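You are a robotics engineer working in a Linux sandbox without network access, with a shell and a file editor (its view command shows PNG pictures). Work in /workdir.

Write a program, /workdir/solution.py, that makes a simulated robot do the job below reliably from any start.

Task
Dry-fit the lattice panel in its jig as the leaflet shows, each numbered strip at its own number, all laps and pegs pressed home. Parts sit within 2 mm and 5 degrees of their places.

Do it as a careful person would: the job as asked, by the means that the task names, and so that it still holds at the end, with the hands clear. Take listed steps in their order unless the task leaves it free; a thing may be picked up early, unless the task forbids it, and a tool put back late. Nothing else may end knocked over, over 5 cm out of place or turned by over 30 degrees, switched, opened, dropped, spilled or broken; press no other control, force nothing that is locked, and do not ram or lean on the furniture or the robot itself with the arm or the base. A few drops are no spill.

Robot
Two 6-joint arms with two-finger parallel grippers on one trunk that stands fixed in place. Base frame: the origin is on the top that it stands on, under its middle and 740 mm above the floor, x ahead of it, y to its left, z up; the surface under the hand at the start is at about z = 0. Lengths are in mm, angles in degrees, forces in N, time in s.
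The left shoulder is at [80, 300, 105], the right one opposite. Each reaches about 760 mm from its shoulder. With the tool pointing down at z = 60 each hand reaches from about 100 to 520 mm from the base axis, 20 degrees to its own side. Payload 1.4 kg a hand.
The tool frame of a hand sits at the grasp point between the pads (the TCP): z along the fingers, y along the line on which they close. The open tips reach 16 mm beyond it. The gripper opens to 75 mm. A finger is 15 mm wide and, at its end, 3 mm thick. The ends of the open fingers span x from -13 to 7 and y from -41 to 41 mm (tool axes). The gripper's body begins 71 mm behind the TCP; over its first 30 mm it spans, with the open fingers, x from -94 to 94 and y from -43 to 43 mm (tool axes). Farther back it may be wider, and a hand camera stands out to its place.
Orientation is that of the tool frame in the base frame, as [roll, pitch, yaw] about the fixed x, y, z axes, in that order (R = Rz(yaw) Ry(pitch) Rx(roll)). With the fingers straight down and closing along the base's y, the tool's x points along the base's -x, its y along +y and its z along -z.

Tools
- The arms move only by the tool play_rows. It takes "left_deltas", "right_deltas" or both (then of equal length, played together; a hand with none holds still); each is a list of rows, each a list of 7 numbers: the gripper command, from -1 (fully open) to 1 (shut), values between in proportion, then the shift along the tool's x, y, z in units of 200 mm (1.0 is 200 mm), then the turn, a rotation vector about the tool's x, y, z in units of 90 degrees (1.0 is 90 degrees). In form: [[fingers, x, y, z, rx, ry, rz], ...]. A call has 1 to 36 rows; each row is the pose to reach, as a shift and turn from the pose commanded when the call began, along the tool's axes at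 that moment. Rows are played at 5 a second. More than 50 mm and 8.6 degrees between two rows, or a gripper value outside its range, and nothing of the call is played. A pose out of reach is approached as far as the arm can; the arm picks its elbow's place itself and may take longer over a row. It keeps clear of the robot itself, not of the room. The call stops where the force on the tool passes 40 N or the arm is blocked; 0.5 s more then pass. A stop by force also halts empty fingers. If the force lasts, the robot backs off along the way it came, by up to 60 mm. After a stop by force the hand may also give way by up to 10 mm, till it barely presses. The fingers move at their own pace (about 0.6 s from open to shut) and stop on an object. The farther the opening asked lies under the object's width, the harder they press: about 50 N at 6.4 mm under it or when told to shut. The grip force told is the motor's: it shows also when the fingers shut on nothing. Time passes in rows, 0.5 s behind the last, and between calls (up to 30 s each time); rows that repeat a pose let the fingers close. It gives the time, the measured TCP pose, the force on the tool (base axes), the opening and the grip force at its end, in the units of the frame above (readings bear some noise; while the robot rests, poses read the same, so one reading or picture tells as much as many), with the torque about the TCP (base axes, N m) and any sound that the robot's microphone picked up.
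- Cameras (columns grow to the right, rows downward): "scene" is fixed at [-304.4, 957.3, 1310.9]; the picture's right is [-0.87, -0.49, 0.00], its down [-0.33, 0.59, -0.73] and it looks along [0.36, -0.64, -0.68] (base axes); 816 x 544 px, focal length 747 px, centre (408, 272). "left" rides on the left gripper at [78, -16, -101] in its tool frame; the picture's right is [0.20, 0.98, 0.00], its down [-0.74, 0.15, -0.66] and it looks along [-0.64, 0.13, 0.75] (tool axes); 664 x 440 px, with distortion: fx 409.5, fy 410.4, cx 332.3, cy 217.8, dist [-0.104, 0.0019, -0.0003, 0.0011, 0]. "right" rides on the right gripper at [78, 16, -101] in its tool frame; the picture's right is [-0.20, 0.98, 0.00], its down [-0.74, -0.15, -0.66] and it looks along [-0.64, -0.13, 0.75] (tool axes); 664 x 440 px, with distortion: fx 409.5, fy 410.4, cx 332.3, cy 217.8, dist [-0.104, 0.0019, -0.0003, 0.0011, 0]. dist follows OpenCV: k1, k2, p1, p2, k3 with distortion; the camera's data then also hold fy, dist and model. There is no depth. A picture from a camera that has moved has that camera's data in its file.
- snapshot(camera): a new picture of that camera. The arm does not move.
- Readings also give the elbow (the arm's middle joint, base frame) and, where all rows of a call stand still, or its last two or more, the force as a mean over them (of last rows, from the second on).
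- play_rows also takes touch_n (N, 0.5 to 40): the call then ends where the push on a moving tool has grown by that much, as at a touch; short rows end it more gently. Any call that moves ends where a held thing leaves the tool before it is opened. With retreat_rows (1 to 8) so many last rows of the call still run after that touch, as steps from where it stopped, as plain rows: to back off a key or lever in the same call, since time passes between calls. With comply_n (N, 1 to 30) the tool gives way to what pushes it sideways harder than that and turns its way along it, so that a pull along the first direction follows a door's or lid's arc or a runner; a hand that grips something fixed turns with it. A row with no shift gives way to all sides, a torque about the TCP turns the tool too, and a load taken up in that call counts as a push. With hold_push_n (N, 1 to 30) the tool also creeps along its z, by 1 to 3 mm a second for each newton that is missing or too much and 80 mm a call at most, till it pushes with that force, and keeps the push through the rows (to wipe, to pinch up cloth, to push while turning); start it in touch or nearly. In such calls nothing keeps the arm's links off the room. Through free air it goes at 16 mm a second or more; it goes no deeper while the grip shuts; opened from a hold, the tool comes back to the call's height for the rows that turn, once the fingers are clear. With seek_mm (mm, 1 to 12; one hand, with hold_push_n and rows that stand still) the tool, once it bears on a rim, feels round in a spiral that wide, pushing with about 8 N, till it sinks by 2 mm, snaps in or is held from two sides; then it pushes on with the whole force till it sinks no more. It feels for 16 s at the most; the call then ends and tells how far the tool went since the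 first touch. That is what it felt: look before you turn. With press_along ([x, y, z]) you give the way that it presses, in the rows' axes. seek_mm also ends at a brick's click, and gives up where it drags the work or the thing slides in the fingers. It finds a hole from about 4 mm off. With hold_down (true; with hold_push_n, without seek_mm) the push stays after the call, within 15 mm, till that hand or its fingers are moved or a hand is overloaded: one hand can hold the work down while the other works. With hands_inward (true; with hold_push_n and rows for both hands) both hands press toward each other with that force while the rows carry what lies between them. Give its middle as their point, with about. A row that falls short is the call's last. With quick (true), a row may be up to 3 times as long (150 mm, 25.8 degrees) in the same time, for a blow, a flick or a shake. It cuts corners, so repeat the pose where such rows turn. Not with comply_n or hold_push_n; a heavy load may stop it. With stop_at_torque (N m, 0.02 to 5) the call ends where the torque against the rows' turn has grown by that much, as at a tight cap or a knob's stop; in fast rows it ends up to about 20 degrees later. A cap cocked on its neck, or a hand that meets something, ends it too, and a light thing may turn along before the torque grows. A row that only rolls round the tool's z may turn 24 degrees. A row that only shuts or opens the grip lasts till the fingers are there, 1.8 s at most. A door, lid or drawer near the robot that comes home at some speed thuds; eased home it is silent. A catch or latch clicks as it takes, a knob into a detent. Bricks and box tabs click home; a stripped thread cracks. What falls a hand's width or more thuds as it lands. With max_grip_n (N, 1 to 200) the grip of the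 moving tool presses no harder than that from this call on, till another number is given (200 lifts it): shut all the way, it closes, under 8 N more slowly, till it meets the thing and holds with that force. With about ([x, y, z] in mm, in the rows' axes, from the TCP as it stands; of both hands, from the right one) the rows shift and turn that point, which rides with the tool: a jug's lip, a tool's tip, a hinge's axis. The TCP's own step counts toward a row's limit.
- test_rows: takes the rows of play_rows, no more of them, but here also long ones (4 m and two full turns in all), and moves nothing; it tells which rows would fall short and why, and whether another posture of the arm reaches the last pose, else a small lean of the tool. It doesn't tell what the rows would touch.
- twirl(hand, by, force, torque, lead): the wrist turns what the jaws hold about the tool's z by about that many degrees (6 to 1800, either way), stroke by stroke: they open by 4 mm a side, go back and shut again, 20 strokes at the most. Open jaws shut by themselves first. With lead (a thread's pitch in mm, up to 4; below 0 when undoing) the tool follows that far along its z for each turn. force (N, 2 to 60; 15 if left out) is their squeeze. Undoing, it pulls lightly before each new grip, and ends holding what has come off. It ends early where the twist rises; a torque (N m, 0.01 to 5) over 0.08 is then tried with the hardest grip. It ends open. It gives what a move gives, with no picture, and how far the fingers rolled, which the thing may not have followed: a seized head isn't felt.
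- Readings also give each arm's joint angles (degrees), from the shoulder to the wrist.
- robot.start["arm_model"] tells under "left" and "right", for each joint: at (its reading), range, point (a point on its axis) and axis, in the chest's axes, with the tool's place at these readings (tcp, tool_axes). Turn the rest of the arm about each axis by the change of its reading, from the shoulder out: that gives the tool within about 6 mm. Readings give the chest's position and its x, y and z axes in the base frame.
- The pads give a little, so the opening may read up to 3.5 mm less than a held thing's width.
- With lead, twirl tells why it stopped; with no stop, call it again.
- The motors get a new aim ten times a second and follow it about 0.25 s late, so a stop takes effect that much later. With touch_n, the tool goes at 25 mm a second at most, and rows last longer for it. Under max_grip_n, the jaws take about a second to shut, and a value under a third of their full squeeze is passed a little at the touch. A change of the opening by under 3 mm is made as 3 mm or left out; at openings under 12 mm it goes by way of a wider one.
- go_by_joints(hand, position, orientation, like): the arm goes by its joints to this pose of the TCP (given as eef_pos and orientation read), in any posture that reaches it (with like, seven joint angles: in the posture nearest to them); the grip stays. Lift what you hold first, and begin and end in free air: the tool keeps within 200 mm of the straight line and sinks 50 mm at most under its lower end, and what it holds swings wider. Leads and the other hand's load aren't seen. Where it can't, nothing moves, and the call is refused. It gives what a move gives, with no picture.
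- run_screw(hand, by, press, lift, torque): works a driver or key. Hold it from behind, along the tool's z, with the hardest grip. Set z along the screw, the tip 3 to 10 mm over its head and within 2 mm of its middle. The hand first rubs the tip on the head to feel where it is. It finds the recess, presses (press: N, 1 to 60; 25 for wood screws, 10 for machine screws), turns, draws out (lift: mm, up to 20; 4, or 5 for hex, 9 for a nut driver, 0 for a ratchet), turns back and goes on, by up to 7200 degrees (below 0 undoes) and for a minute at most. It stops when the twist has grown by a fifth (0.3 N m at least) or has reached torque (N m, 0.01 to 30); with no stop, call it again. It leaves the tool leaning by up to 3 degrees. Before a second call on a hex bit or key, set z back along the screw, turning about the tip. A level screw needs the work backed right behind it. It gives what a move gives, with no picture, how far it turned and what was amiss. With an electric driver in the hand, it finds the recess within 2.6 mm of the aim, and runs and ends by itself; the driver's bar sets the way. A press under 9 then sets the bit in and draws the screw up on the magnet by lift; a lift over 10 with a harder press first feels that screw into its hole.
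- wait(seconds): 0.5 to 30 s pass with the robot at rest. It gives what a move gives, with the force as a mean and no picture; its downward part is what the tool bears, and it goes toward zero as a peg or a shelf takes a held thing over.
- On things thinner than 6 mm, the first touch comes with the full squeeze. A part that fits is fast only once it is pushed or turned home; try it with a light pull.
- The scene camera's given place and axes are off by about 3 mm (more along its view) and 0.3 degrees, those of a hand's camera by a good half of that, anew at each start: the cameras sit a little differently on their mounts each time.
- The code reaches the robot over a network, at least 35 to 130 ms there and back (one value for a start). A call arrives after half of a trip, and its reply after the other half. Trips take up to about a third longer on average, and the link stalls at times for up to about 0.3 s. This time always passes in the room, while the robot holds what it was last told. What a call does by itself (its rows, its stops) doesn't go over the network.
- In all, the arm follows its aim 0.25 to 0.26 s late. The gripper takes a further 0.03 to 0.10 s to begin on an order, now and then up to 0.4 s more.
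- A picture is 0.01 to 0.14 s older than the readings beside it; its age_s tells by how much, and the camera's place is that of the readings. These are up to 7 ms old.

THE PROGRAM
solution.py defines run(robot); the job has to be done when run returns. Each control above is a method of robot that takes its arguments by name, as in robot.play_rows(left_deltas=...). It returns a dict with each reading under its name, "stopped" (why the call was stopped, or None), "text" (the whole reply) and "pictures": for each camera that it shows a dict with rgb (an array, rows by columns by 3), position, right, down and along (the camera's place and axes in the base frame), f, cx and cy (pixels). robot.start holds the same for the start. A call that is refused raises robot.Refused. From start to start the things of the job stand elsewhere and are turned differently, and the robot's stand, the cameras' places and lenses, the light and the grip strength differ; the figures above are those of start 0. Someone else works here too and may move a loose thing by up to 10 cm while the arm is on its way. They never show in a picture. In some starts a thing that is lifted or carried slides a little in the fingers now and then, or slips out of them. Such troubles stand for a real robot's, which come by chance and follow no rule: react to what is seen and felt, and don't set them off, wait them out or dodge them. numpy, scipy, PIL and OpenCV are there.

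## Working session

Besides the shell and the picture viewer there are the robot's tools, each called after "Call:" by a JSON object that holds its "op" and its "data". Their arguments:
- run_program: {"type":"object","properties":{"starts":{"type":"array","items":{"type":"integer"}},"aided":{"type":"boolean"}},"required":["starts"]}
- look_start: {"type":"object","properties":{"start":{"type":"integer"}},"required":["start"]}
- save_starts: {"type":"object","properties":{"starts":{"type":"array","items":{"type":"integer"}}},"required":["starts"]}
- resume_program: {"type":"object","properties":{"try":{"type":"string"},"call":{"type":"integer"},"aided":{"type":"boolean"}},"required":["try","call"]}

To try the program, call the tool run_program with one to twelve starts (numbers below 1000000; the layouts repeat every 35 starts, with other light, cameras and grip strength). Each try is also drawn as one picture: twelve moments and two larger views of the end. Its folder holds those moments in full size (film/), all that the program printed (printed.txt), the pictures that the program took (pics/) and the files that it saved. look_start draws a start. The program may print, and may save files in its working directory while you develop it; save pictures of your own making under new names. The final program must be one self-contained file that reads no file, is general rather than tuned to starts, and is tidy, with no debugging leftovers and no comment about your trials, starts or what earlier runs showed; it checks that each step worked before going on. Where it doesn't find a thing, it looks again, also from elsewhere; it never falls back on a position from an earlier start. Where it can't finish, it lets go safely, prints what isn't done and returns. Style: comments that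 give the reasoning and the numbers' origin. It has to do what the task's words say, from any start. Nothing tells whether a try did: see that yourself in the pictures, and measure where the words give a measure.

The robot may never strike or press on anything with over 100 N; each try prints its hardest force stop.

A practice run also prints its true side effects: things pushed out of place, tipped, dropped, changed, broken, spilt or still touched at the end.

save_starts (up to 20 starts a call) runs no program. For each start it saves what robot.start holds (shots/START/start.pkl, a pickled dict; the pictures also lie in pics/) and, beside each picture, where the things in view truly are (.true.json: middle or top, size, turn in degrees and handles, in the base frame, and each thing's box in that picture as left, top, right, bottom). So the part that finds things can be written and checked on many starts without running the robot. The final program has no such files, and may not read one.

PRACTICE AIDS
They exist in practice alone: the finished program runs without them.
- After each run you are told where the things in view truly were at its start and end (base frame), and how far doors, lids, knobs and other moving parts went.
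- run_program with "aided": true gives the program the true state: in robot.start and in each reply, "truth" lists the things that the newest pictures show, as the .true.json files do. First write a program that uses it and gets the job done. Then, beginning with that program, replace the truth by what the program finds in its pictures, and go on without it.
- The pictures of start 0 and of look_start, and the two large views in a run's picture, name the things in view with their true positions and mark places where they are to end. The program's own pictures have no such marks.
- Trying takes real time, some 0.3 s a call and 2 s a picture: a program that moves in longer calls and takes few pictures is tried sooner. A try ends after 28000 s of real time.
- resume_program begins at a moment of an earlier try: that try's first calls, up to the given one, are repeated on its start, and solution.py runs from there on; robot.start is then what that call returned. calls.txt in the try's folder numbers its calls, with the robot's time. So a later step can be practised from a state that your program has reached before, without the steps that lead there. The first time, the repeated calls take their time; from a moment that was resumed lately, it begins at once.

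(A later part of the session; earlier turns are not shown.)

```bash
cd /workdir && ls && wc -l src/*.py && ls runs | tail -20
```

```text
dev
pics
runs
shots
solution.py
src
start0
tmp
    72 src/a_geometry.py
   247 src/b_things.py
   230 src/c_vision.py
   387 src/d_arm.py
   223 src/e_finding.py
   179 src/f_planning.py
   362 src/g_workshop.py
   297 src/h_handling.py
   385 src/j_job.py
  2382 total
027_start23
027_start5
027_start7
027_start8
027_start9
028_start6
029_start2
029_start22
029_start3
030_start2
030_start22
030_start4
031_start14
031_start15
031_start16
031_start18
031_start19
031_start21
031_start23
031_start4
```

```bash
cd /workdir && cat src/j_job.py
```

```text
# ------------------------------------------------------------------------------------------------
# The job
# ------------------------------------------------------------------------------------------------

class Step:
    """A step of the leaflet.

    places: pose by number or name. ledges: the heights over its place at which a part may catch.
    aside: how far along its y it is offered, where a chamfer of the jig allows for that.
    firm: the push that brings it home.
    """

    def __init__(self, kind, places, ledges, aside=0., firm=12):
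        self.kind, self.places, self.ledges = kind, places, ledges
        self.aside, self.firm = aside, firm


STEPS = [
    Step(STILE, {'far': shift(67, 0, FLOOR) @ turn(Z, 90),
                 'near': shift(-67, 0, FLOOR) @ turn(Z, -90)}, (6,), aside=1),
    Step(RAIL, {'right': shift(0, -157, FLOOR),
                'left': shift(0, 157, FLOOR) @ turn(Z, 180)}, (8,), aside=-.3),
    Step(PEG, dict(zip(('far right', 'near right', 'far left', 'near left'), CORNERS)), (16,),
         firm=27),
    Step(CROSS, {number: shift(0, y, FLOOR) for number, y in NUMBER_Y.items()}, (16,)),
    Step(LONG, {'far': shift(PITCH / 2, 0, FLOOR) @ turn(Z, 90),
                'near': shift(-PITCH / 2, 0, FLOOR) @ turn(Z, 90)}, (18, 16, 8.7)),
]


def in_jig(part):
    return (np.abs(part_balls(part.kind, part.pose)[:, :2]) < np.add(POCKET, 10)).all(1).any()


def crowds(part, other):
    ours, theirs = (part_balls(each.kind, each.pose) for each in (part, other))
    return (norm(ours[:, None, :3] - theirs[:, :3], axis=2) - ours[:, 3:] - theirs[:, 3]).min() < 20


class Fitter(Handler):
    def wiggle(self, arm, T, push, side, along=0):
        """Pushes the held part down at T while it is rubbed to and fro, in all directions in turn.

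        The wrist gives 4 mm to a newton, so forces decide where the part goes rather than aims.
        The strokes die away, which leaves it in their middle.
        """
        part, seat = arm.load
        arm.plan = arm.solve(T @ inv(seat), arm.heading)
        t = np.arange(1, 19)
        heading = RANDOM.uniform(0, 2 * np.pi) + t * np.pi / t[-1]
        size = side * np.minimum(t / 3, (t[-1] - t) / 8).clip(0, 1)
        stroke = size * np.sin(t * np.pi / 2)
        twisting = size * np.sin(t * 2 * np.pi / 3) * .3 * part.kind.length / 1000
        arm.exert(T, np.c_[stroke * np.cos(heading) + along, stroke * np.sin(heading),
                           np.full(len(t), -push), twisting])

    def press(self, arm, T, seat, force):
        """Presses down on what is at seat in the tool; returns its height over T after that.

        The push is eased off first, as the arm bends under it in a way that isn't read.
        """
        for push, rows in ((force, 4), (3, 2)):
            here = T @ pose((inv(T) @ arm.tool @ seat)[:3, 3].clip((-1, -1, 0), (1, 1, 99)))
            arm.plan = arm.solve(here @ inv(seat), arm.heading)
            arm.exert(here, np.outer(np.minimum(np.arange(1, rows + 1) / (rows - 1), 1),
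                                     (0, 0, -push, 0)))
        return (inv(T) @ arm.tool @ seat)[Z, 3]

    def tip_in(self, arm, T, attempt):
        """Puts a rail in one end first, and levels it with that end pushed against the stile.

        Slid about level on the laps, it would drag the loose stiles together. In case they have
        moved, further attempts take the ends in turn and begin farther in.
        """
        unseat, ends = inv(arm.load[1]), np.array([-1, 1])
        room = leeway(arm.solve(up(T, 29) @ turn(Y, 5 * ends) @ unseat))
        end = ends[room.argmin() if attempt % 2 and room.min() > 1 else room.argmax()]
        # The high end is turned 1 mm toward the fence, whose chamfer leads it in.
        T = T @ shift(y=-.5) @ turn(Z, .5 * end)
        # Tipped by 5 degrees, the low end comes down on the fence, clear of the stile; from there
        # it is drawn into the corner of the stile's lap and shoulder.
        landing, corner = (T @ shift(*at) @ turn(Y, 5 * end) @ unseat
                           for at in ((-(4 + 3 * attempt) * end, -1.7, 10.4), (0, .3, 7.2)))
        trim = inv(landing) @ arm.descend(landing, (19, 14, 8, 3, 0))
        note('', arm.offset(T))
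        arm.exert(T, np.array([(0, 0, -1.5, 0)] * 2))
        if arm.offset(T)[Z] > 12.5:
            raise Trouble('the rail has landed on a stile')
        arm.exert(T, np.array([(1.2 * end, .8, -1.2, 0)] * (5 + attempt)), corner @ trim)
        note('>', arm.offset(T))
        arm.exert(T, np.array([(2 * end, -.8, -.5, .05 * end)] * 7), up(T, 2) @ unseat @ trim)
        note('t', arm.offset(T))
        for side in (1.5, 2, 2.5):
            if (height := arm.offset(T)[Z]) > 4.7:
                self.wiggle(arm, up(T, height), 3, side, end)
                note('~', arm.offset(T))
        if arm.offset(T)[Z] > 4.7:
            raise Trouble('the rail has caught on a stile')

    def sink(self, arm, step, T):
        """Works the held part down, ledge by ledge."""
        seat, centre = arm.load[1], np.zeros(2)
        tool = arm.descend(T @ inv(seat), step.ledges[0] + np.array([10, 6, 3]))
        note('', arm.offset(T))
        for ledge in (*step.ledges, 0):
            # On a ledge the height reads up to 2 mm low; 4.5 mm beyond it the push is about 4 N.
            passed = max(ledge - 3.3, 3)
            if arm.offset(T)[Z] > passed:
                arm.move(up(tool, max(ledge - 4.5, -1.5)), step=2.5)
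                note('v', arm.offset(T))
            stuck = 0
            while (height := arm.offset(T)[Z]) > passed:
                if stuck == 9:
                    raise Trouble(f'the {step.kind.name} is stuck {height:.0f} mm over its place')
                self.wiggle(arm, T @ shift(*centre, height), 3, 1.5 + .5 * stuck)
                note('~', arm.offset(T))
                centre = (centre - .4 * arm.offset(T)[:2]).clip(-4, 4)
                if step.kind is PEG or stuck in (4, 7):
                    self.press(arm, T, seat, min(step.firm, 20 + stuck))
                    note('p', arm.offset(T))
                stuck += arm.offset(T)[Z] > height - 1.2

    def press_home(self, arm, step, T):
        for _ in range(3):
            height = self.press(arm, T, arm.load[1], step.firm)
            note('P', arm.offset(T))
            if height < 1.2:
                return
            self.wiggle(arm, up(T, height), 5, 3)
        raise Trouble(f'the {step.kind.name} does not go home')

    def fit(self, arm, step, place):
        """Fits the held part and lets go of it. If it sticks, it is lifted and offered again."""
        part, _ = arm.load
        for attempt in range(4):
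            T = self.bring(arm, place)
            try:
                if step.kind is RAIL:
                    self.tip_in(arm, T @ shift(y=step.aside), attempt)
                else:
                    self.sink(arm, step, T @ shift(y=step.aside))
                self.press_home(arm, step, T)
                break
            except Trouble as trouble:
                if arm.adrift or not arm.holds(part.kind):
                    raise
                # Pulling on a peg that has begun to bind would lift the rail; and what is nearly
                # home may only sit low in the fingers. The inspection sees to both.
                if arm.offset(T)[Z] < (13 if part.kind is PEG else 3):
                    break
                if attempt == 3:
                    raise
                print(f'Trying again, as {trouble}.')
                self.withdraw(arm)
        if step.kind is STILE:  # against its fence, which leaves the most room for the rails
            arm.exert(T, np.array([(0, -3, -1, 0)] * 3))
        part.fitted = True
        self.release(arm, T)

    def seating(self, parts):
        """Measures fitted parts, from as many sides as it takes.

        Gives for each its twist from its place and the heights of its ends; None if not seen.
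        """
        priors, levers, firmness, pulls = {}, {}, {}, {}
        for part in parts:
            half = part.kind.length / 2
            priors[part] = variances(.4, .4, 3, .3, .5 if part.kind is PEG else 170 / half, .15)
            levers[part] = np.array([(0, 0, 1, 0, np.radians(x), 0) for x in (half, -half)])
            firmness[part], pulls[part] = np.linalg.inv(priors[part]), np.zeros(6)

        def doubt(part):
            return (levers[part] @ np.linalg.solve(firmness[part], levers[part].T)).trace() ** .5

        for _ in range(8):
            doubtful = [part for part in parts if doubt(part) > .8]
            if not doubtful:
                break
            points = [apply(part.pose, [(x * part.kind.length, 0, part.kind.height)
                                        for x in (-.45, 0, .45)]) for part in doubtful]
            view = self.look_at(np.vstack(points), distances=(170, 290), variety=.7)
            for part in parts if view.anchored else []:
                fit = Fit(view, [part.thing], self.things(part) + view.hand, part.pose, priors[part])
                if fit.share > .45 and fit.count >= 12:
                    firmness[part] += fit.information
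                    pulls[part] += (fit.information + np.linalg.inv(priors[part])) @ fit.x
        twists = {part: np.linalg.solve(firmness[part], pulls[part]) for part in parts}
        trace('seating', *[f'{p.kind.name[:2]}{(levers[p] @ twists[p]).round(1)}{doubt(p):.1f}' for p in parts])
        return {part: (twists[part], levers[part] @ twists[part]) if doubt(part) < 2 else None
                for part in parts}

    def tamp(self, part, x, force):
        """Presses on a fitted part with shut fingertips; returns how high it stands there."""
        spot = part.pose @ shift(x, 0, part.kind.height)
        leans, yaws = (a.ravel() for a in np.meshgrid(range(-10, 41, 10), range(0, 360, 30)))
        # Upright, the tips' middle goes to the spot; leaning, their lower edge does.
        held = (shift(x, 0, part.kind.height) @ turn(Z, yaws) @ DOWN @ turn(Y, -leans)
                @ shift(4 * np.sign(leans), 0, -TIP - np.abs(leans) / 40))
        ways = [(cost + (lean / 20) ** 2, arm, tool) for arm in self.arms
                for lean, cost, tool in zip(leans, *self.ways_to_hold(arm, part, part.pose, held)[:2])]
        cost, arm, tool = min(ways, key=lambda way: way[0])
        if np.isinf(cost):
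            raise Trouble(f'the {part.kind.name} can not be pressed on')
        self.travel(arm, arm.solve(up(tool, HOVER)), 0)
        self.look(arm)
        arm.move(arm.descend(tool, (22, 17, 14)), step=2.5)
        height = self.press(arm, spot, inv(tool) @ spot, force)
        trace('tamped', part.kind.name, x, height)
        self.withdraw(arm)
        return height

    def inspect(self, step):
        """Checks all that is fitted, and presses home what stands proud.

        A part of this step that still isn't home counts as loose again. Others are returned.
        """
        parts = [part for part in self.parts if part.fitted]
        for last in (False, True):
            seats, parts = self.seating(parts), []
            for part, seat in seats.items():
                if seat and seat[1].max() < 1.3 + .3 * last:  # the task allows 2 mm
                    continue
                if part.kind is PEG:  # hard to see against the frame, so touch decides
                    if self.tamp(part, 0, 28) > 1.2:
                        parts.append(part)
                    continue
                parts.append(part)
                if seat and not last:
                    for x, height in zip((-.4, .4), seat[1]):
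                        if height > 1:
                            self.tamp(part, x * part.kind.length, 15)
        for part in parts:
            if part.kind is step.kind and part.kind is not PEG:
                if seats[part]:
                    part.pose, part.fitted = part.pose @ twist(seats[part][0]), False
                else:
                    self.lose(part)
        return [part for part in parts if part.fitted]


class Builder(Fitter):
    def __init__(self, robot):
        super().__init__(robot)
        self.proud = []  # parts that are in their places, but were not found to be home

    def open_places(self, step):
        return {name: T for name, T in step.places.items()
                if not any(part.fitted and norm(part.pose[:3, 3] - T[:3, 3]) < 12
                           for part in self.parts)}

    def candidates(self, step):
        """The loose parts of a step. If some lie in the jig, and so in the way, only those."""
        parts = [part for part in self.parts if part.kind.upright is step.kind and not part.fitted]
        self.search(parts)
        if step.kind is CROSS:
            self.read_numbers()
        parts = [part for part in parts if part.loose]
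        return [part for part in parts if in_jig(part)] or parts

    def next_move(self, step, parts):
        """The cheapest move toward an open place: part, place, arm, grasp and where to; or None."""
        moves = []
        for name, goal in self.open_places(step).items():
            moves += [(self.plan(part, goal), part, goal) for part in parts
                      if part.kind is step.kind and (step.kind is not CROSS or part.number == name)]
            moves = [move for move in moves if np.isfinite(move[0][0])]
            if moves and not self.setbacks:
                break
        if not moves:
            return None
        (cost, arm, grasp, target), part, goal = min(moves, key=lambda move: move[0][0])
        trace('plan', cost, part.kind.name, arm.side, untwist(GRASPS[part.kind][0][grasp]), untwist(part.pose), '->', 'goal' if target is goal else 'stop', untwist(target))
        return part, goal, arm, grasp, target

    def stand_down(self, arm):
        """Stands the held part wherever that is easy."""
        part, seat = arm.load
        spots = self.stopovers(part)
        costs = [self.ways_to_hold(arm, part, up(T, 2.5), inv(seat)[None])[0][0] for T in spots]
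        self.set_down(arm, spots[np.argmin(costs + RANDOM.uniform(0, 1, len(costs)))])

    def shift_aside(self, part):
        """Leaves a part upright and in the open, or a step nearer to that; says whether it could."""
        costs = self.grasp_costs(part, part.pose)
        if np.isinf(costs.min()):
            return self.shove(part)
        costs += RANDOM.uniform(0, 2 * self.setbacks, costs.shape)
        index, grasp = np.unravel_index(costs.argmin(), costs.shape)
        arm = self.arms[index]
        self.pick(part, arm, grasp)
        if part.kind not in KINDS:
            self.hand_over(arm)
            arm = self.other(arm)
        self.stand_down(arm)
        return True

    def advance(self, step):
        """Moves one part, to its place or toward it."""
        parts = self.candidates(step)
        intruders = [part for part in self.parts if part.loose and in_jig(part)
                     and part.kind is not step.kind]
        move = None if intruders else self.next_move(step, parts)
        if move is None:
            awkward = intruders or [part for part in parts if part.kind is not step.kind
                                    or np.isinf(self.grasp_costs(part, part.pose).min())]
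            awkward += [part for part in self.parts if part.loose and part not in awkward
                        and any(crowds(part, each) for each in awkward)]
            if not any(self.shift_aside(part) for part in awkward):
                raise Trouble(f'no {step.kind.name} is found that can be brought to its place')
            return
        part, goal, arm, grasp, target = move
        self.pick(part, arm, grasp)
        if target is goal:
            self.fit(arm, step, goal)
            self.setbacks = 0
        else:
            self.set_down(arm, target)

    def free_hands(self):
        """After a setback: notes what was dropped, and stands down what is still held."""
        for arm in self.arms:
            if arm.load and not arm.holds(arm.load[0].kind):
                part, seat = arm.load
                arm.load, part.pose = None, arm.tool @ seat
                trace('DROPPED', part.kind.name, untwist(part.pose))
                self.lose(part)
                self.scan_scene()
            if arm.load or arm.tool[2, 3] < 100:
                self.withdraw(arm)
            if arm.load:
                self.stand_down(arm)

    def do(self, step):
        """Works at a step until all its parts are seen to be home."""
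        for name, T in step.places.items():
            if Space(None, self.feet()).distance(part_balls(step.kind, T)[:, :3]).min() < -4:
                raise Trouble(f"an arm's foot stands in the place of the {name} {step.kind.name}")
        for _ in range(12 + 6 * step.kind.count):
            try:
                checkpoint(self)
                self.free_hands()
                if self.open_places(step):
                    self.advance(step)
                    continue
                self.proud = self.inspect(step)
                if not self.open_places(step):
                    return
            except Trouble as trouble:
                print(f'Setback: {trouble}.')
                self.setbacks += 1
                if self.setbacks > 6:
                    break
        raise Trouble(f'the {step.kind.name}s could not be fitted')

    def build(self):
        self.begin()
        self.search(self.parts)
        for step in STEPS:
            self.do(step)

    def finish(self):
        """Stands down what is held, takes the hands away, and tells what isn't done."""
        if self.base is not None:
            for _ in range(3):
                try:
                    self.free_hands()
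                    for arm in self.arms:
                        self.travel(arm, self.parking(arm), 40, alone=False)
                    break
                except Trouble as trouble:
                    print(f'Setback: {trouble}.')
        undone = [f'{step.kind.name} ({name})' for step in STEPS for name in self.open_places(step)]
        undone += [f'a {part.kind.name} may not be home' for part in self.proud]
        print(f'Not done: {", ".join(undone)}.' if undone else 'The panel is fitted.')


def run(robot):
    builder = Builder(robot)
    try:
        builder.build()
    except Trouble as trouble:
        print(f'Giving up: {trouble}.')
    finally:
        builder.finish()
```

```bash
cd /workdir && cat src/g_workshop.py
```

```text
# ------------------------------------------------------------------------------------------------
# What is known about the bench, and how the arms look at it
# ------------------------------------------------------------------------------------------------

class Part:
    def __init__(self, kind):
        self.kind = kind            # as it stands or lies now
        self.pose = None            # on the bench, in a rack or in the jig; None if held or lost
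        self.fitted = False
        self.tallies = np.zeros(7)  # summed evidence for the numbers 1 to 7

    @property
    def thing(self):
        return self.kind.shape, self.pose

    @property
    def loose(self):
        return self.pose is not None and not self.fitted

    @property
    def number(self):
        """The number on a cross strip, once it has been read beyond doubt."""
        second, best = np.sort(self.tallies)[-2:]
        return int(self.tallies.argmax()) + 1 if best > .8 and best - second > .05 else None


class Workshop:
    CELL = 12

    def __init__(self, robot):
        self.robot = robot
        self.arms = [Arm(robot, side) for side in SIDES]
        self.parts = [Part(kind) for kind in KINDS for _ in range(kind.count)]
        self.base = None   # the base frame's pose in the world
        self.views = {}    # each camera's last picture
        self.setbacks = 0  # since the last part went in
        self.astray = []   # the kinds of which a part has gone astray, and so may have toppled
        self.unseen = list(STOCK)  # slots that are taken to be full until they have been seen
        # How much each cell of the bench is worth a look, and how often it has had one in vain.
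        x0, x1, y0, y1 = BENCH_AREA
        cells = np.array(list(itertools.product(range(x0 + 20, x1 - 20, self.CELL),
                                                range(y0 + 20, y1 - 20, self.CELL), [12])))
        self.cells = cells[heights_of([LEAFLET], cells) < 1]
        self.interest = np.ones(len(self.cells))
        self.puzzled = np.zeros(len(self.cells))

    # ---- the model ----

    def things(self, without=None):
        return FIXTURE + [LEAFLET] + [part.thing for part in self.parts
                                      if part.pose is not None and part is not without]

    def body(self):
        """The robot's mast, and the plates that the arms are screwed to."""
        blocks = [capsule((0, 0, 0), (0, 0, 32), 49), capsule((0, 0, 32), (0, 0, 85), 35),
                  capsule((0, 0, 90), (-155, 0, 550), 25),
                  capsule((-155, 0, 550), (-110, 0, 690), 80)]
        blocks += [block((24, 96), (y - 100, y + 100), (0, 1)) for y in (-300, 300)]
        return [(self.base @ frame, half, radius) for frame, half, radius in blocks]

    def blocks(self, without=None):
        """Obstacles other than the arms."""
        return self.body() + [(T @ frame, half, radius)
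                              for shape, T in self.things(without) + [ROOM]
                              for frame, half, radius in shape.blocks]

    def taken(self, T):
        return any(part.pose is not None and norm(part.pose[:3, 3] - T[:3, 3]) < 12
                   for part in self.parts)

    def other(self, arm):
        return self.arms[1 - self.arms.index(arm)]

    def space(self, arm, without=None, q=None, low=0):
        """The obstacles for an arm, with the other one parked or in the posture q."""
        other = self.other(arm)
        q = self.parking(other) if q is None else q
        frames = [other.calibration.root @ T for T in links(other.calibration.true_joints(q))]
        balls = {0: [(0, 0, z, 46) for z in (-90, -45, 0, 30)], **LINK_BALLS,
                 5: hand_balls(other.side, other.opening)[-22:]}
        # The robot refuses to bring one arm closer than about 45 mm to the other.
        limbs = [(frames[k] @ pose(ball[:3]), np.zeros(3), ball[3] + (45 if k == 0 else 25))
                 for k in balls for ball in balls[k]]
        limbs.append((frames[5] @ shift(-10, 0, -10), np.array([16, 45, 26]), 15))
        if other.load:
            part, seat = other.load
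            limbs += [(frames[5] @ seat @ T, half, 5) for T, half, _ in part.kind.shape.blocks]
        floor = block((-2000, 2000), (-2000, 2000), (-200, low))
        return Space(arm, self.blocks(without) + limbs + [floor])

    def missing(self, kind=None):
        held = [arm.load[0] for arm in self.arms if arm.load]
        return [part for part in self.parts
                if part.pose is None and part not in held and kind in (None, part.kind)]

    def wonder(self, points, radius, worth):
        """Makes the cells near some points worth a look."""
        points = points[::len(points) // 200 + 1]
        near = norm(self.cells[:, None, :2] - points[:, :2], axis=2).min(1) < radius
        self.interest[near] = np.maximum(self.interest[near], worth * .4 ** self.puzzled[near])
        return near

    def lose(self, part):
        """A part isn't where it was; someone may have moved it by up to 10 cm."""
        self.wonder(apply(part.pose, part.kind.shape.corners), 110, 30)
        part.__init__(part.kind.upright)
        self.astray.append(part.kind)

    # ---- moving about ----

    @staticmethod
    def parking(arm):
        return PARKED * (SIDES[arm.side], 1, 1, 1, 1, 1.)

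    def travel(self, arm, goal, opening=None, alone=True):
        """Takes an arm to a posture, keeping clear of everything; the other arm parks first."""
        other = self.other(arm)
        if alone and np.abs(other.plan - self.parking(other)).max() > 1:
            self.travel(other, self.parking(other), alone=False)
        if arm.adrift:
            arm.anchor()
        opening = arm.opening if opening is None or arm.load else opening
        load = arm.load and (arm.load[0].kind, arm.load[1])
        width = arm.gap if load else max(opening, arm.opening)
        # Until an arm is calibrated, its fingertips may be 25 mm from where they are read.
        margins = (16, 9) if len(arm.calibration.sightings) > 1 else (45, 30)
        space = self.space(arm, q=other.q, low=FENCE + 2)  # a part may have been put anywhere
        way = next(filter(None, (space.route(goal, width, load, m) for m in margins)), None)
        if way is None:
            raise Trouble(f'no free way for the {arm.side} arm')
        arm.opening = opening
        arm.sweep(way)

    def look_at(self, points, weights=None, arms=None, distances=(230, 330), variety=0.):
        """Takes a picture from where a free hand sees the points best."""
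        weights = np.ones(len(points)) if weights is None else weights
        options = []
        for arm in arms or [arm for arm in self.arms if not arm.load]:
            q, worth = viewpoints(arm, self.views[arm.side], points, weights, distances, 12)
            worth = worth / weights.sum() * (1 - np.abs(q - arm.plan).max(1, initial=0) / 1500)
            for seen, *_ in arm.calibration.sightings[-5:]:
                worth *= 1 - variety * np.exp(-(norm(q - seen, axis=1) / 70) ** 2)
            best = np.argsort(-worth)[:60]
            margin = 25 if len(arm.calibration.sightings) > 1 else 55
            if len(best):
                free = self.space(arm).clearance(q[best], 12) > margin
                options += [(worth[k], arm, q[k]) for k in best[free][:3]]
        for _, arm, q in sorted(options, key=lambda option: -option[0]):
            try:
                self.travel(arm, q, 12)
            except Trouble:
                continue
            return self.look(arm)
        raise Trouble('no place to look from')

    # ---- looking ----

    def look(self, arm):
        """A picture from a hand. Whatever shows of the jig in it also calibrates that arm."""
        view = View(self.robot.snapshot(camera=arm.side)['pictures'][arm.side])
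        view.grey, self.views[arm.side] = self.views[arm.side].grey, view
        calibration = arm.calibration
        arm.q = joints(inv(arm.root) @ view.told @ inv(MOUNTS[arm.side]))
        hand = [(gripper_shape(arm.gap), pose())]
        if arm.load:
            hand.append((arm.load[0].kind.shape, arm.load[1]))

        def aim(camera):
            view.camera = camera
            view.hand = [(shape, camera @ inv(calibration.mount) @ T) for shape, T in hand]

        camera, doubt = calibration.expect(arm.q, arm.heading)
        aim(camera)
        known = [part for part in self.parts if part.pose is not None]
        landmarks = FIXTURE + [part.thing for part in known if part.fitted]
        others = [LEAFLET] + [part.thing for part in known if not part.fitted] + view.hand
        if len(calibration.sightings) < 2:
            others += STOCK
        else:
            doubt = 4 * doubt
        fit = Fit(view, landmarks, others, camera, doubt)
        view.anchored = fit.share > .45 and fit.count > (50 if calibration.sightings else 200)
        if view.anchored:
            aim(camera @ inv(twist(fit.x)))
            calibration.learn(arm.q, arm.heading, view.camera, fit.information)
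        return view

    def recheck(self, view, part):
        """Measures a part anew. If it isn't about where it was, it is lost; says which."""
        survey, kind = Survey(view, self.things(part)), part.kind
        spread = (2, 2, 2, 4, 1, 1) if tilted(part.pose) else (2, 2, 1, .2, .2, 1)
        found = survey.match(kind, part.pose, spread)
        # Notches repeat, so a part that has been moved along itself still fits quite well.
        guesses = [(kind, part.pose @ shift(k * PITCH)) for k in range(-3, 4)
                   if kind.length > 4 * PITCH]
        if found is None or any(score > 1.05 * found[0] + 6 and kind.apart(T, found[1]) > 20
                                for score, _, T in survey.ranked(guesses, spread, survey.evidence())):
            self.lose(part)
            return False
        part.pose = found[1]
        return True

    def identify(self, survey, patch, pale):
        """Enters the part that a patch of wood is, if that is clear; says whether it was."""
        stances = [kind for kind in STANCES if (kind.upright is PEG) == pale
                   and (kind in KINDS or kind.upright in self.astray)]
        # Toppled or tilted, a part has to fit better to be believed.
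        found = [(score * (1 - .1 * (kind not in KINDS) - .1 * tilted(T)), kind, T)
                 for score, kind, T in survey.explanations(patch, stances, pale)]
        score, kind, T = max(found, key=lambda each: each[0], default=(0, None, None))
        if score < (5 if pale else 20):
            return False
        rivals = [(other, U) for each, other, U in found if each > .92 * score - (2 if pale else 4)
                  and (other is not kind or kind.apart(T, U) > 12)]
        if rivals or not survey.shows_well(kind, T):
            for other, U in rivals + [(kind, T)]:
                self.wonder(apply(U, other.shape.corners), 20, 100)
            return False
        for part in self.parts if not self.missing(kind.upright) else []:
            if part.kind.upright is kind.upright and part.loose \
                    and norm(part.pose[:3, 3] - T[:3, 3]) < 120:
                self.lose(part)  # it may be the one that was moved here
        for part in self.missing(kind.upright)[:1]:
            slots = [slot for slot in SLOTS.get(kind, []) if kind.apart(slot, T) < 6]
            part.kind, part.pose = kind, (slots + [T])[0]
            return True
        return False

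    def take_stock(self, view):
        """Updates all that is known about the loose parts from a hand's picture."""
        def surveyed():
            return Survey(view, self.things() + self.unseen)

        survey = surveyed()
        around = grown(np.any([p for p in survey.strays() if survey.area[p].sum() > 400], 0)
                       & survey.on_bench, 3)
        for part in self.parts:
            if part.loose and survey.shows_well(part.kind, part.pose):
                silhouette = survey.silhouette(part.kind, part.pose)
                if survey.coloured(part.kind, silhouette) < .3:
                    self.lose(part)
                elif (silhouette & around).any() and part.kind in (STILE, RAIL):
                    self.recheck(view, part)
        for kind, slots in SLOTS.items():
            spread = (.3 if kind is PEG else 1.2, .4, .4, .3, .3, .3)
            for slot in slots:
                if self.missing(kind) and not self.taken(slot) and survey.shows_well(kind, slot):
                    unseen = [thing for thing in self.unseen if thing[1] is not slot]
                    closer = Survey(view, self.things() + unseen)
                    if closer.match(kind, slot, spread):
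                        self.missing(kind)[0].pose, self.unseen = slot, unseen
                    elif closer.coloured(kind, closer.silhouette(kind, slot)) < .3:
                        self.unseen = unseen
        # Pegs are pale, and are only sought outside their block once it has been seen.
        survey, strays = surveyed(), []
        presumed = sum(shape is PEG.shape for shape, _ in self.unseen)
        for pale in (False, True)[:1 + (len(self.missing(PEG)) > presumed)]:
            while any(self.identify(survey, patch, pale) for patch in survey.strays(pale)[:4]):
                survey = surveyed()
            strays += survey.strays(pale)
        for part in self.parts:
            if part.kind is CROSS and part.loose:
                self.read_number(view, part)

        xy, depth = view.project(self.cells)
        seen = view.inside(xy, 15) & (depth < 500) & (view.camera[2, 3] > .45 * depth)
        seen[seen] = cast(view.camera, view.hand + [LEAFLET], xy[seen])[0] > depth[seen] - 5
        self.interest[seen] *= .02
        for patch in strays:
            self.puzzled[self.wonder(view.on_plane(survey.rays[patch], 12), 45, 100)] += 1

    def read_number(self, view, part):
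        scores = tally_scores(view, part.pose, self.things(part) + view.hand)
        if scores is not None and scores.max() > part.tallies.max():
            part.tallies = scores

    def read_numbers(self):
        """Looks closer at the cross strips whose numbers are in doubt."""
        strips = [part for part in self.parts if part.kind is CROSS and part.pose is not None]
        for _ in range(10):
            numbers = [part.number for part in strips]
            doubtful = [part for part in strips if not part.fitted
                        and (part.number is None or numbers.count(part.number) > 1)]
            if not doubtful:
                return
            for part in doubtful:
                part.tallies = np.zeros(7)
            bars = [(x, 0, CROSS.height) for x in (-16, 0, 16)]
            points = np.vstack([apply(part.pose, bars) for part in doubtful])
            self.take_stock(self.look_at(points, distances=(150, 230), variety=.5))
            strips = [part for part in strips if part.pose is not None]

    def scan_scene(self):
        """Notes where the scene camera, too coarse to tell parts apart, shows unexplained wood."""
        view = View(self.robot.snapshot(camera='scene')['pictures']['scene'])
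        view.camera, view.grey = self.views['scene'].camera, self.views['scene'].grey
        survey = Survey(view, self.things())
        for patch in survey.strays():
            self.wonder(view.on_plane(survey.rays[patch], 9), 25, 100)

    def search(self, wanted):
        """Looks about until the wanted parts are found, or it seems no use."""
        for attempt in range(36):
            kinds = [part.kind for part in wanted if part.pose is None]
            if not kinds:
                return
            if attempt % 12 == 6:
                self.scan_scene()
            if attempt == 18:
                self.astray, self.unseen = self.astray + kinds, []
            slots = [slot[:3, 3] for kind in kinds for slot in SLOTS.get(kind, [])
                     if not self.taken(slot)]
            if slots and attempt % 6 == 3:
                points = np.array(slots) + (0, 0, 20)
            else:
                self.interest = np.maximum(self.interest, .01)
                chosen = RANDOM.choice(len(self.cells), 400, p=self.interest / self.interest.sum())
                points = self.cells[chosen]
                self.interest[chosen] *= .7  # some can't be seen from anywhere
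            try:
                self.take_stock(self.look_at(points, variety=.4))
            except Trouble:
                continue

    def begin(self):
        """Finds the jig, and calibrates both arms on it."""
        self.views = {name: View(picture) for name, picture in self.robot.start['pictures'].items()}
        jig = find_jig(self.views['scene'])
        for arm in self.arms:  # up and back, which is safe wherever things stand
            arm.anchor()
            arm.sweep([raised(arm.plan, 80), self.parking(arm)])
        for _ in range(3):
            view = View(self.robot.snapshot(camera='scene')['pictures']['scene'])
            found = find_jig(view)
            if found is not None:
                jig, self.views['scene'] = found, view
                break
        if jig is None:
            raise Trouble('the jig was not found')
        self.base = inv(jig)
        for arm in self.arms:
            arm.calibration = Calibration(self.base @ arm.root, MOUNTS[arm.side])
        self.scan_scene()
        self.wonder(np.array(PEG_SLOTS)[:, :3, 3], 25, 200)  # too pale to show in that picture
        for arm in self.arms:
            # The jig's half and the racks on this arm's side, from five different directions.
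            ys = (-190, 50) if arm.side == 'right' else (50, 420)
            points = np.array(list(itertools.product(np.linspace(-110, 170, 8),
                                                     np.linspace(*ys, 8), [FENCE])))
            for _ in range(12):
                view = self.look_at(points, arms=[arm], distances=(200, 330), variety=.9)
                if len(arm.calibration.sightings) > 2:
                    self.take_stock(view)
                if len(arm.calibration.sightings) == 5:
                    break
            else:
                raise Trouble(f'the {arm.side} camera does not make out the jig')
        # The arms now know better than the scene camera where the robot stands.
        misses = [(arm.calibration.root - self.base @ arm.root)[:3, 3] for arm in self.arms]
        self.base = pose(np.mean(misses, 0) * (1, 1, 0)) @ self.base
```

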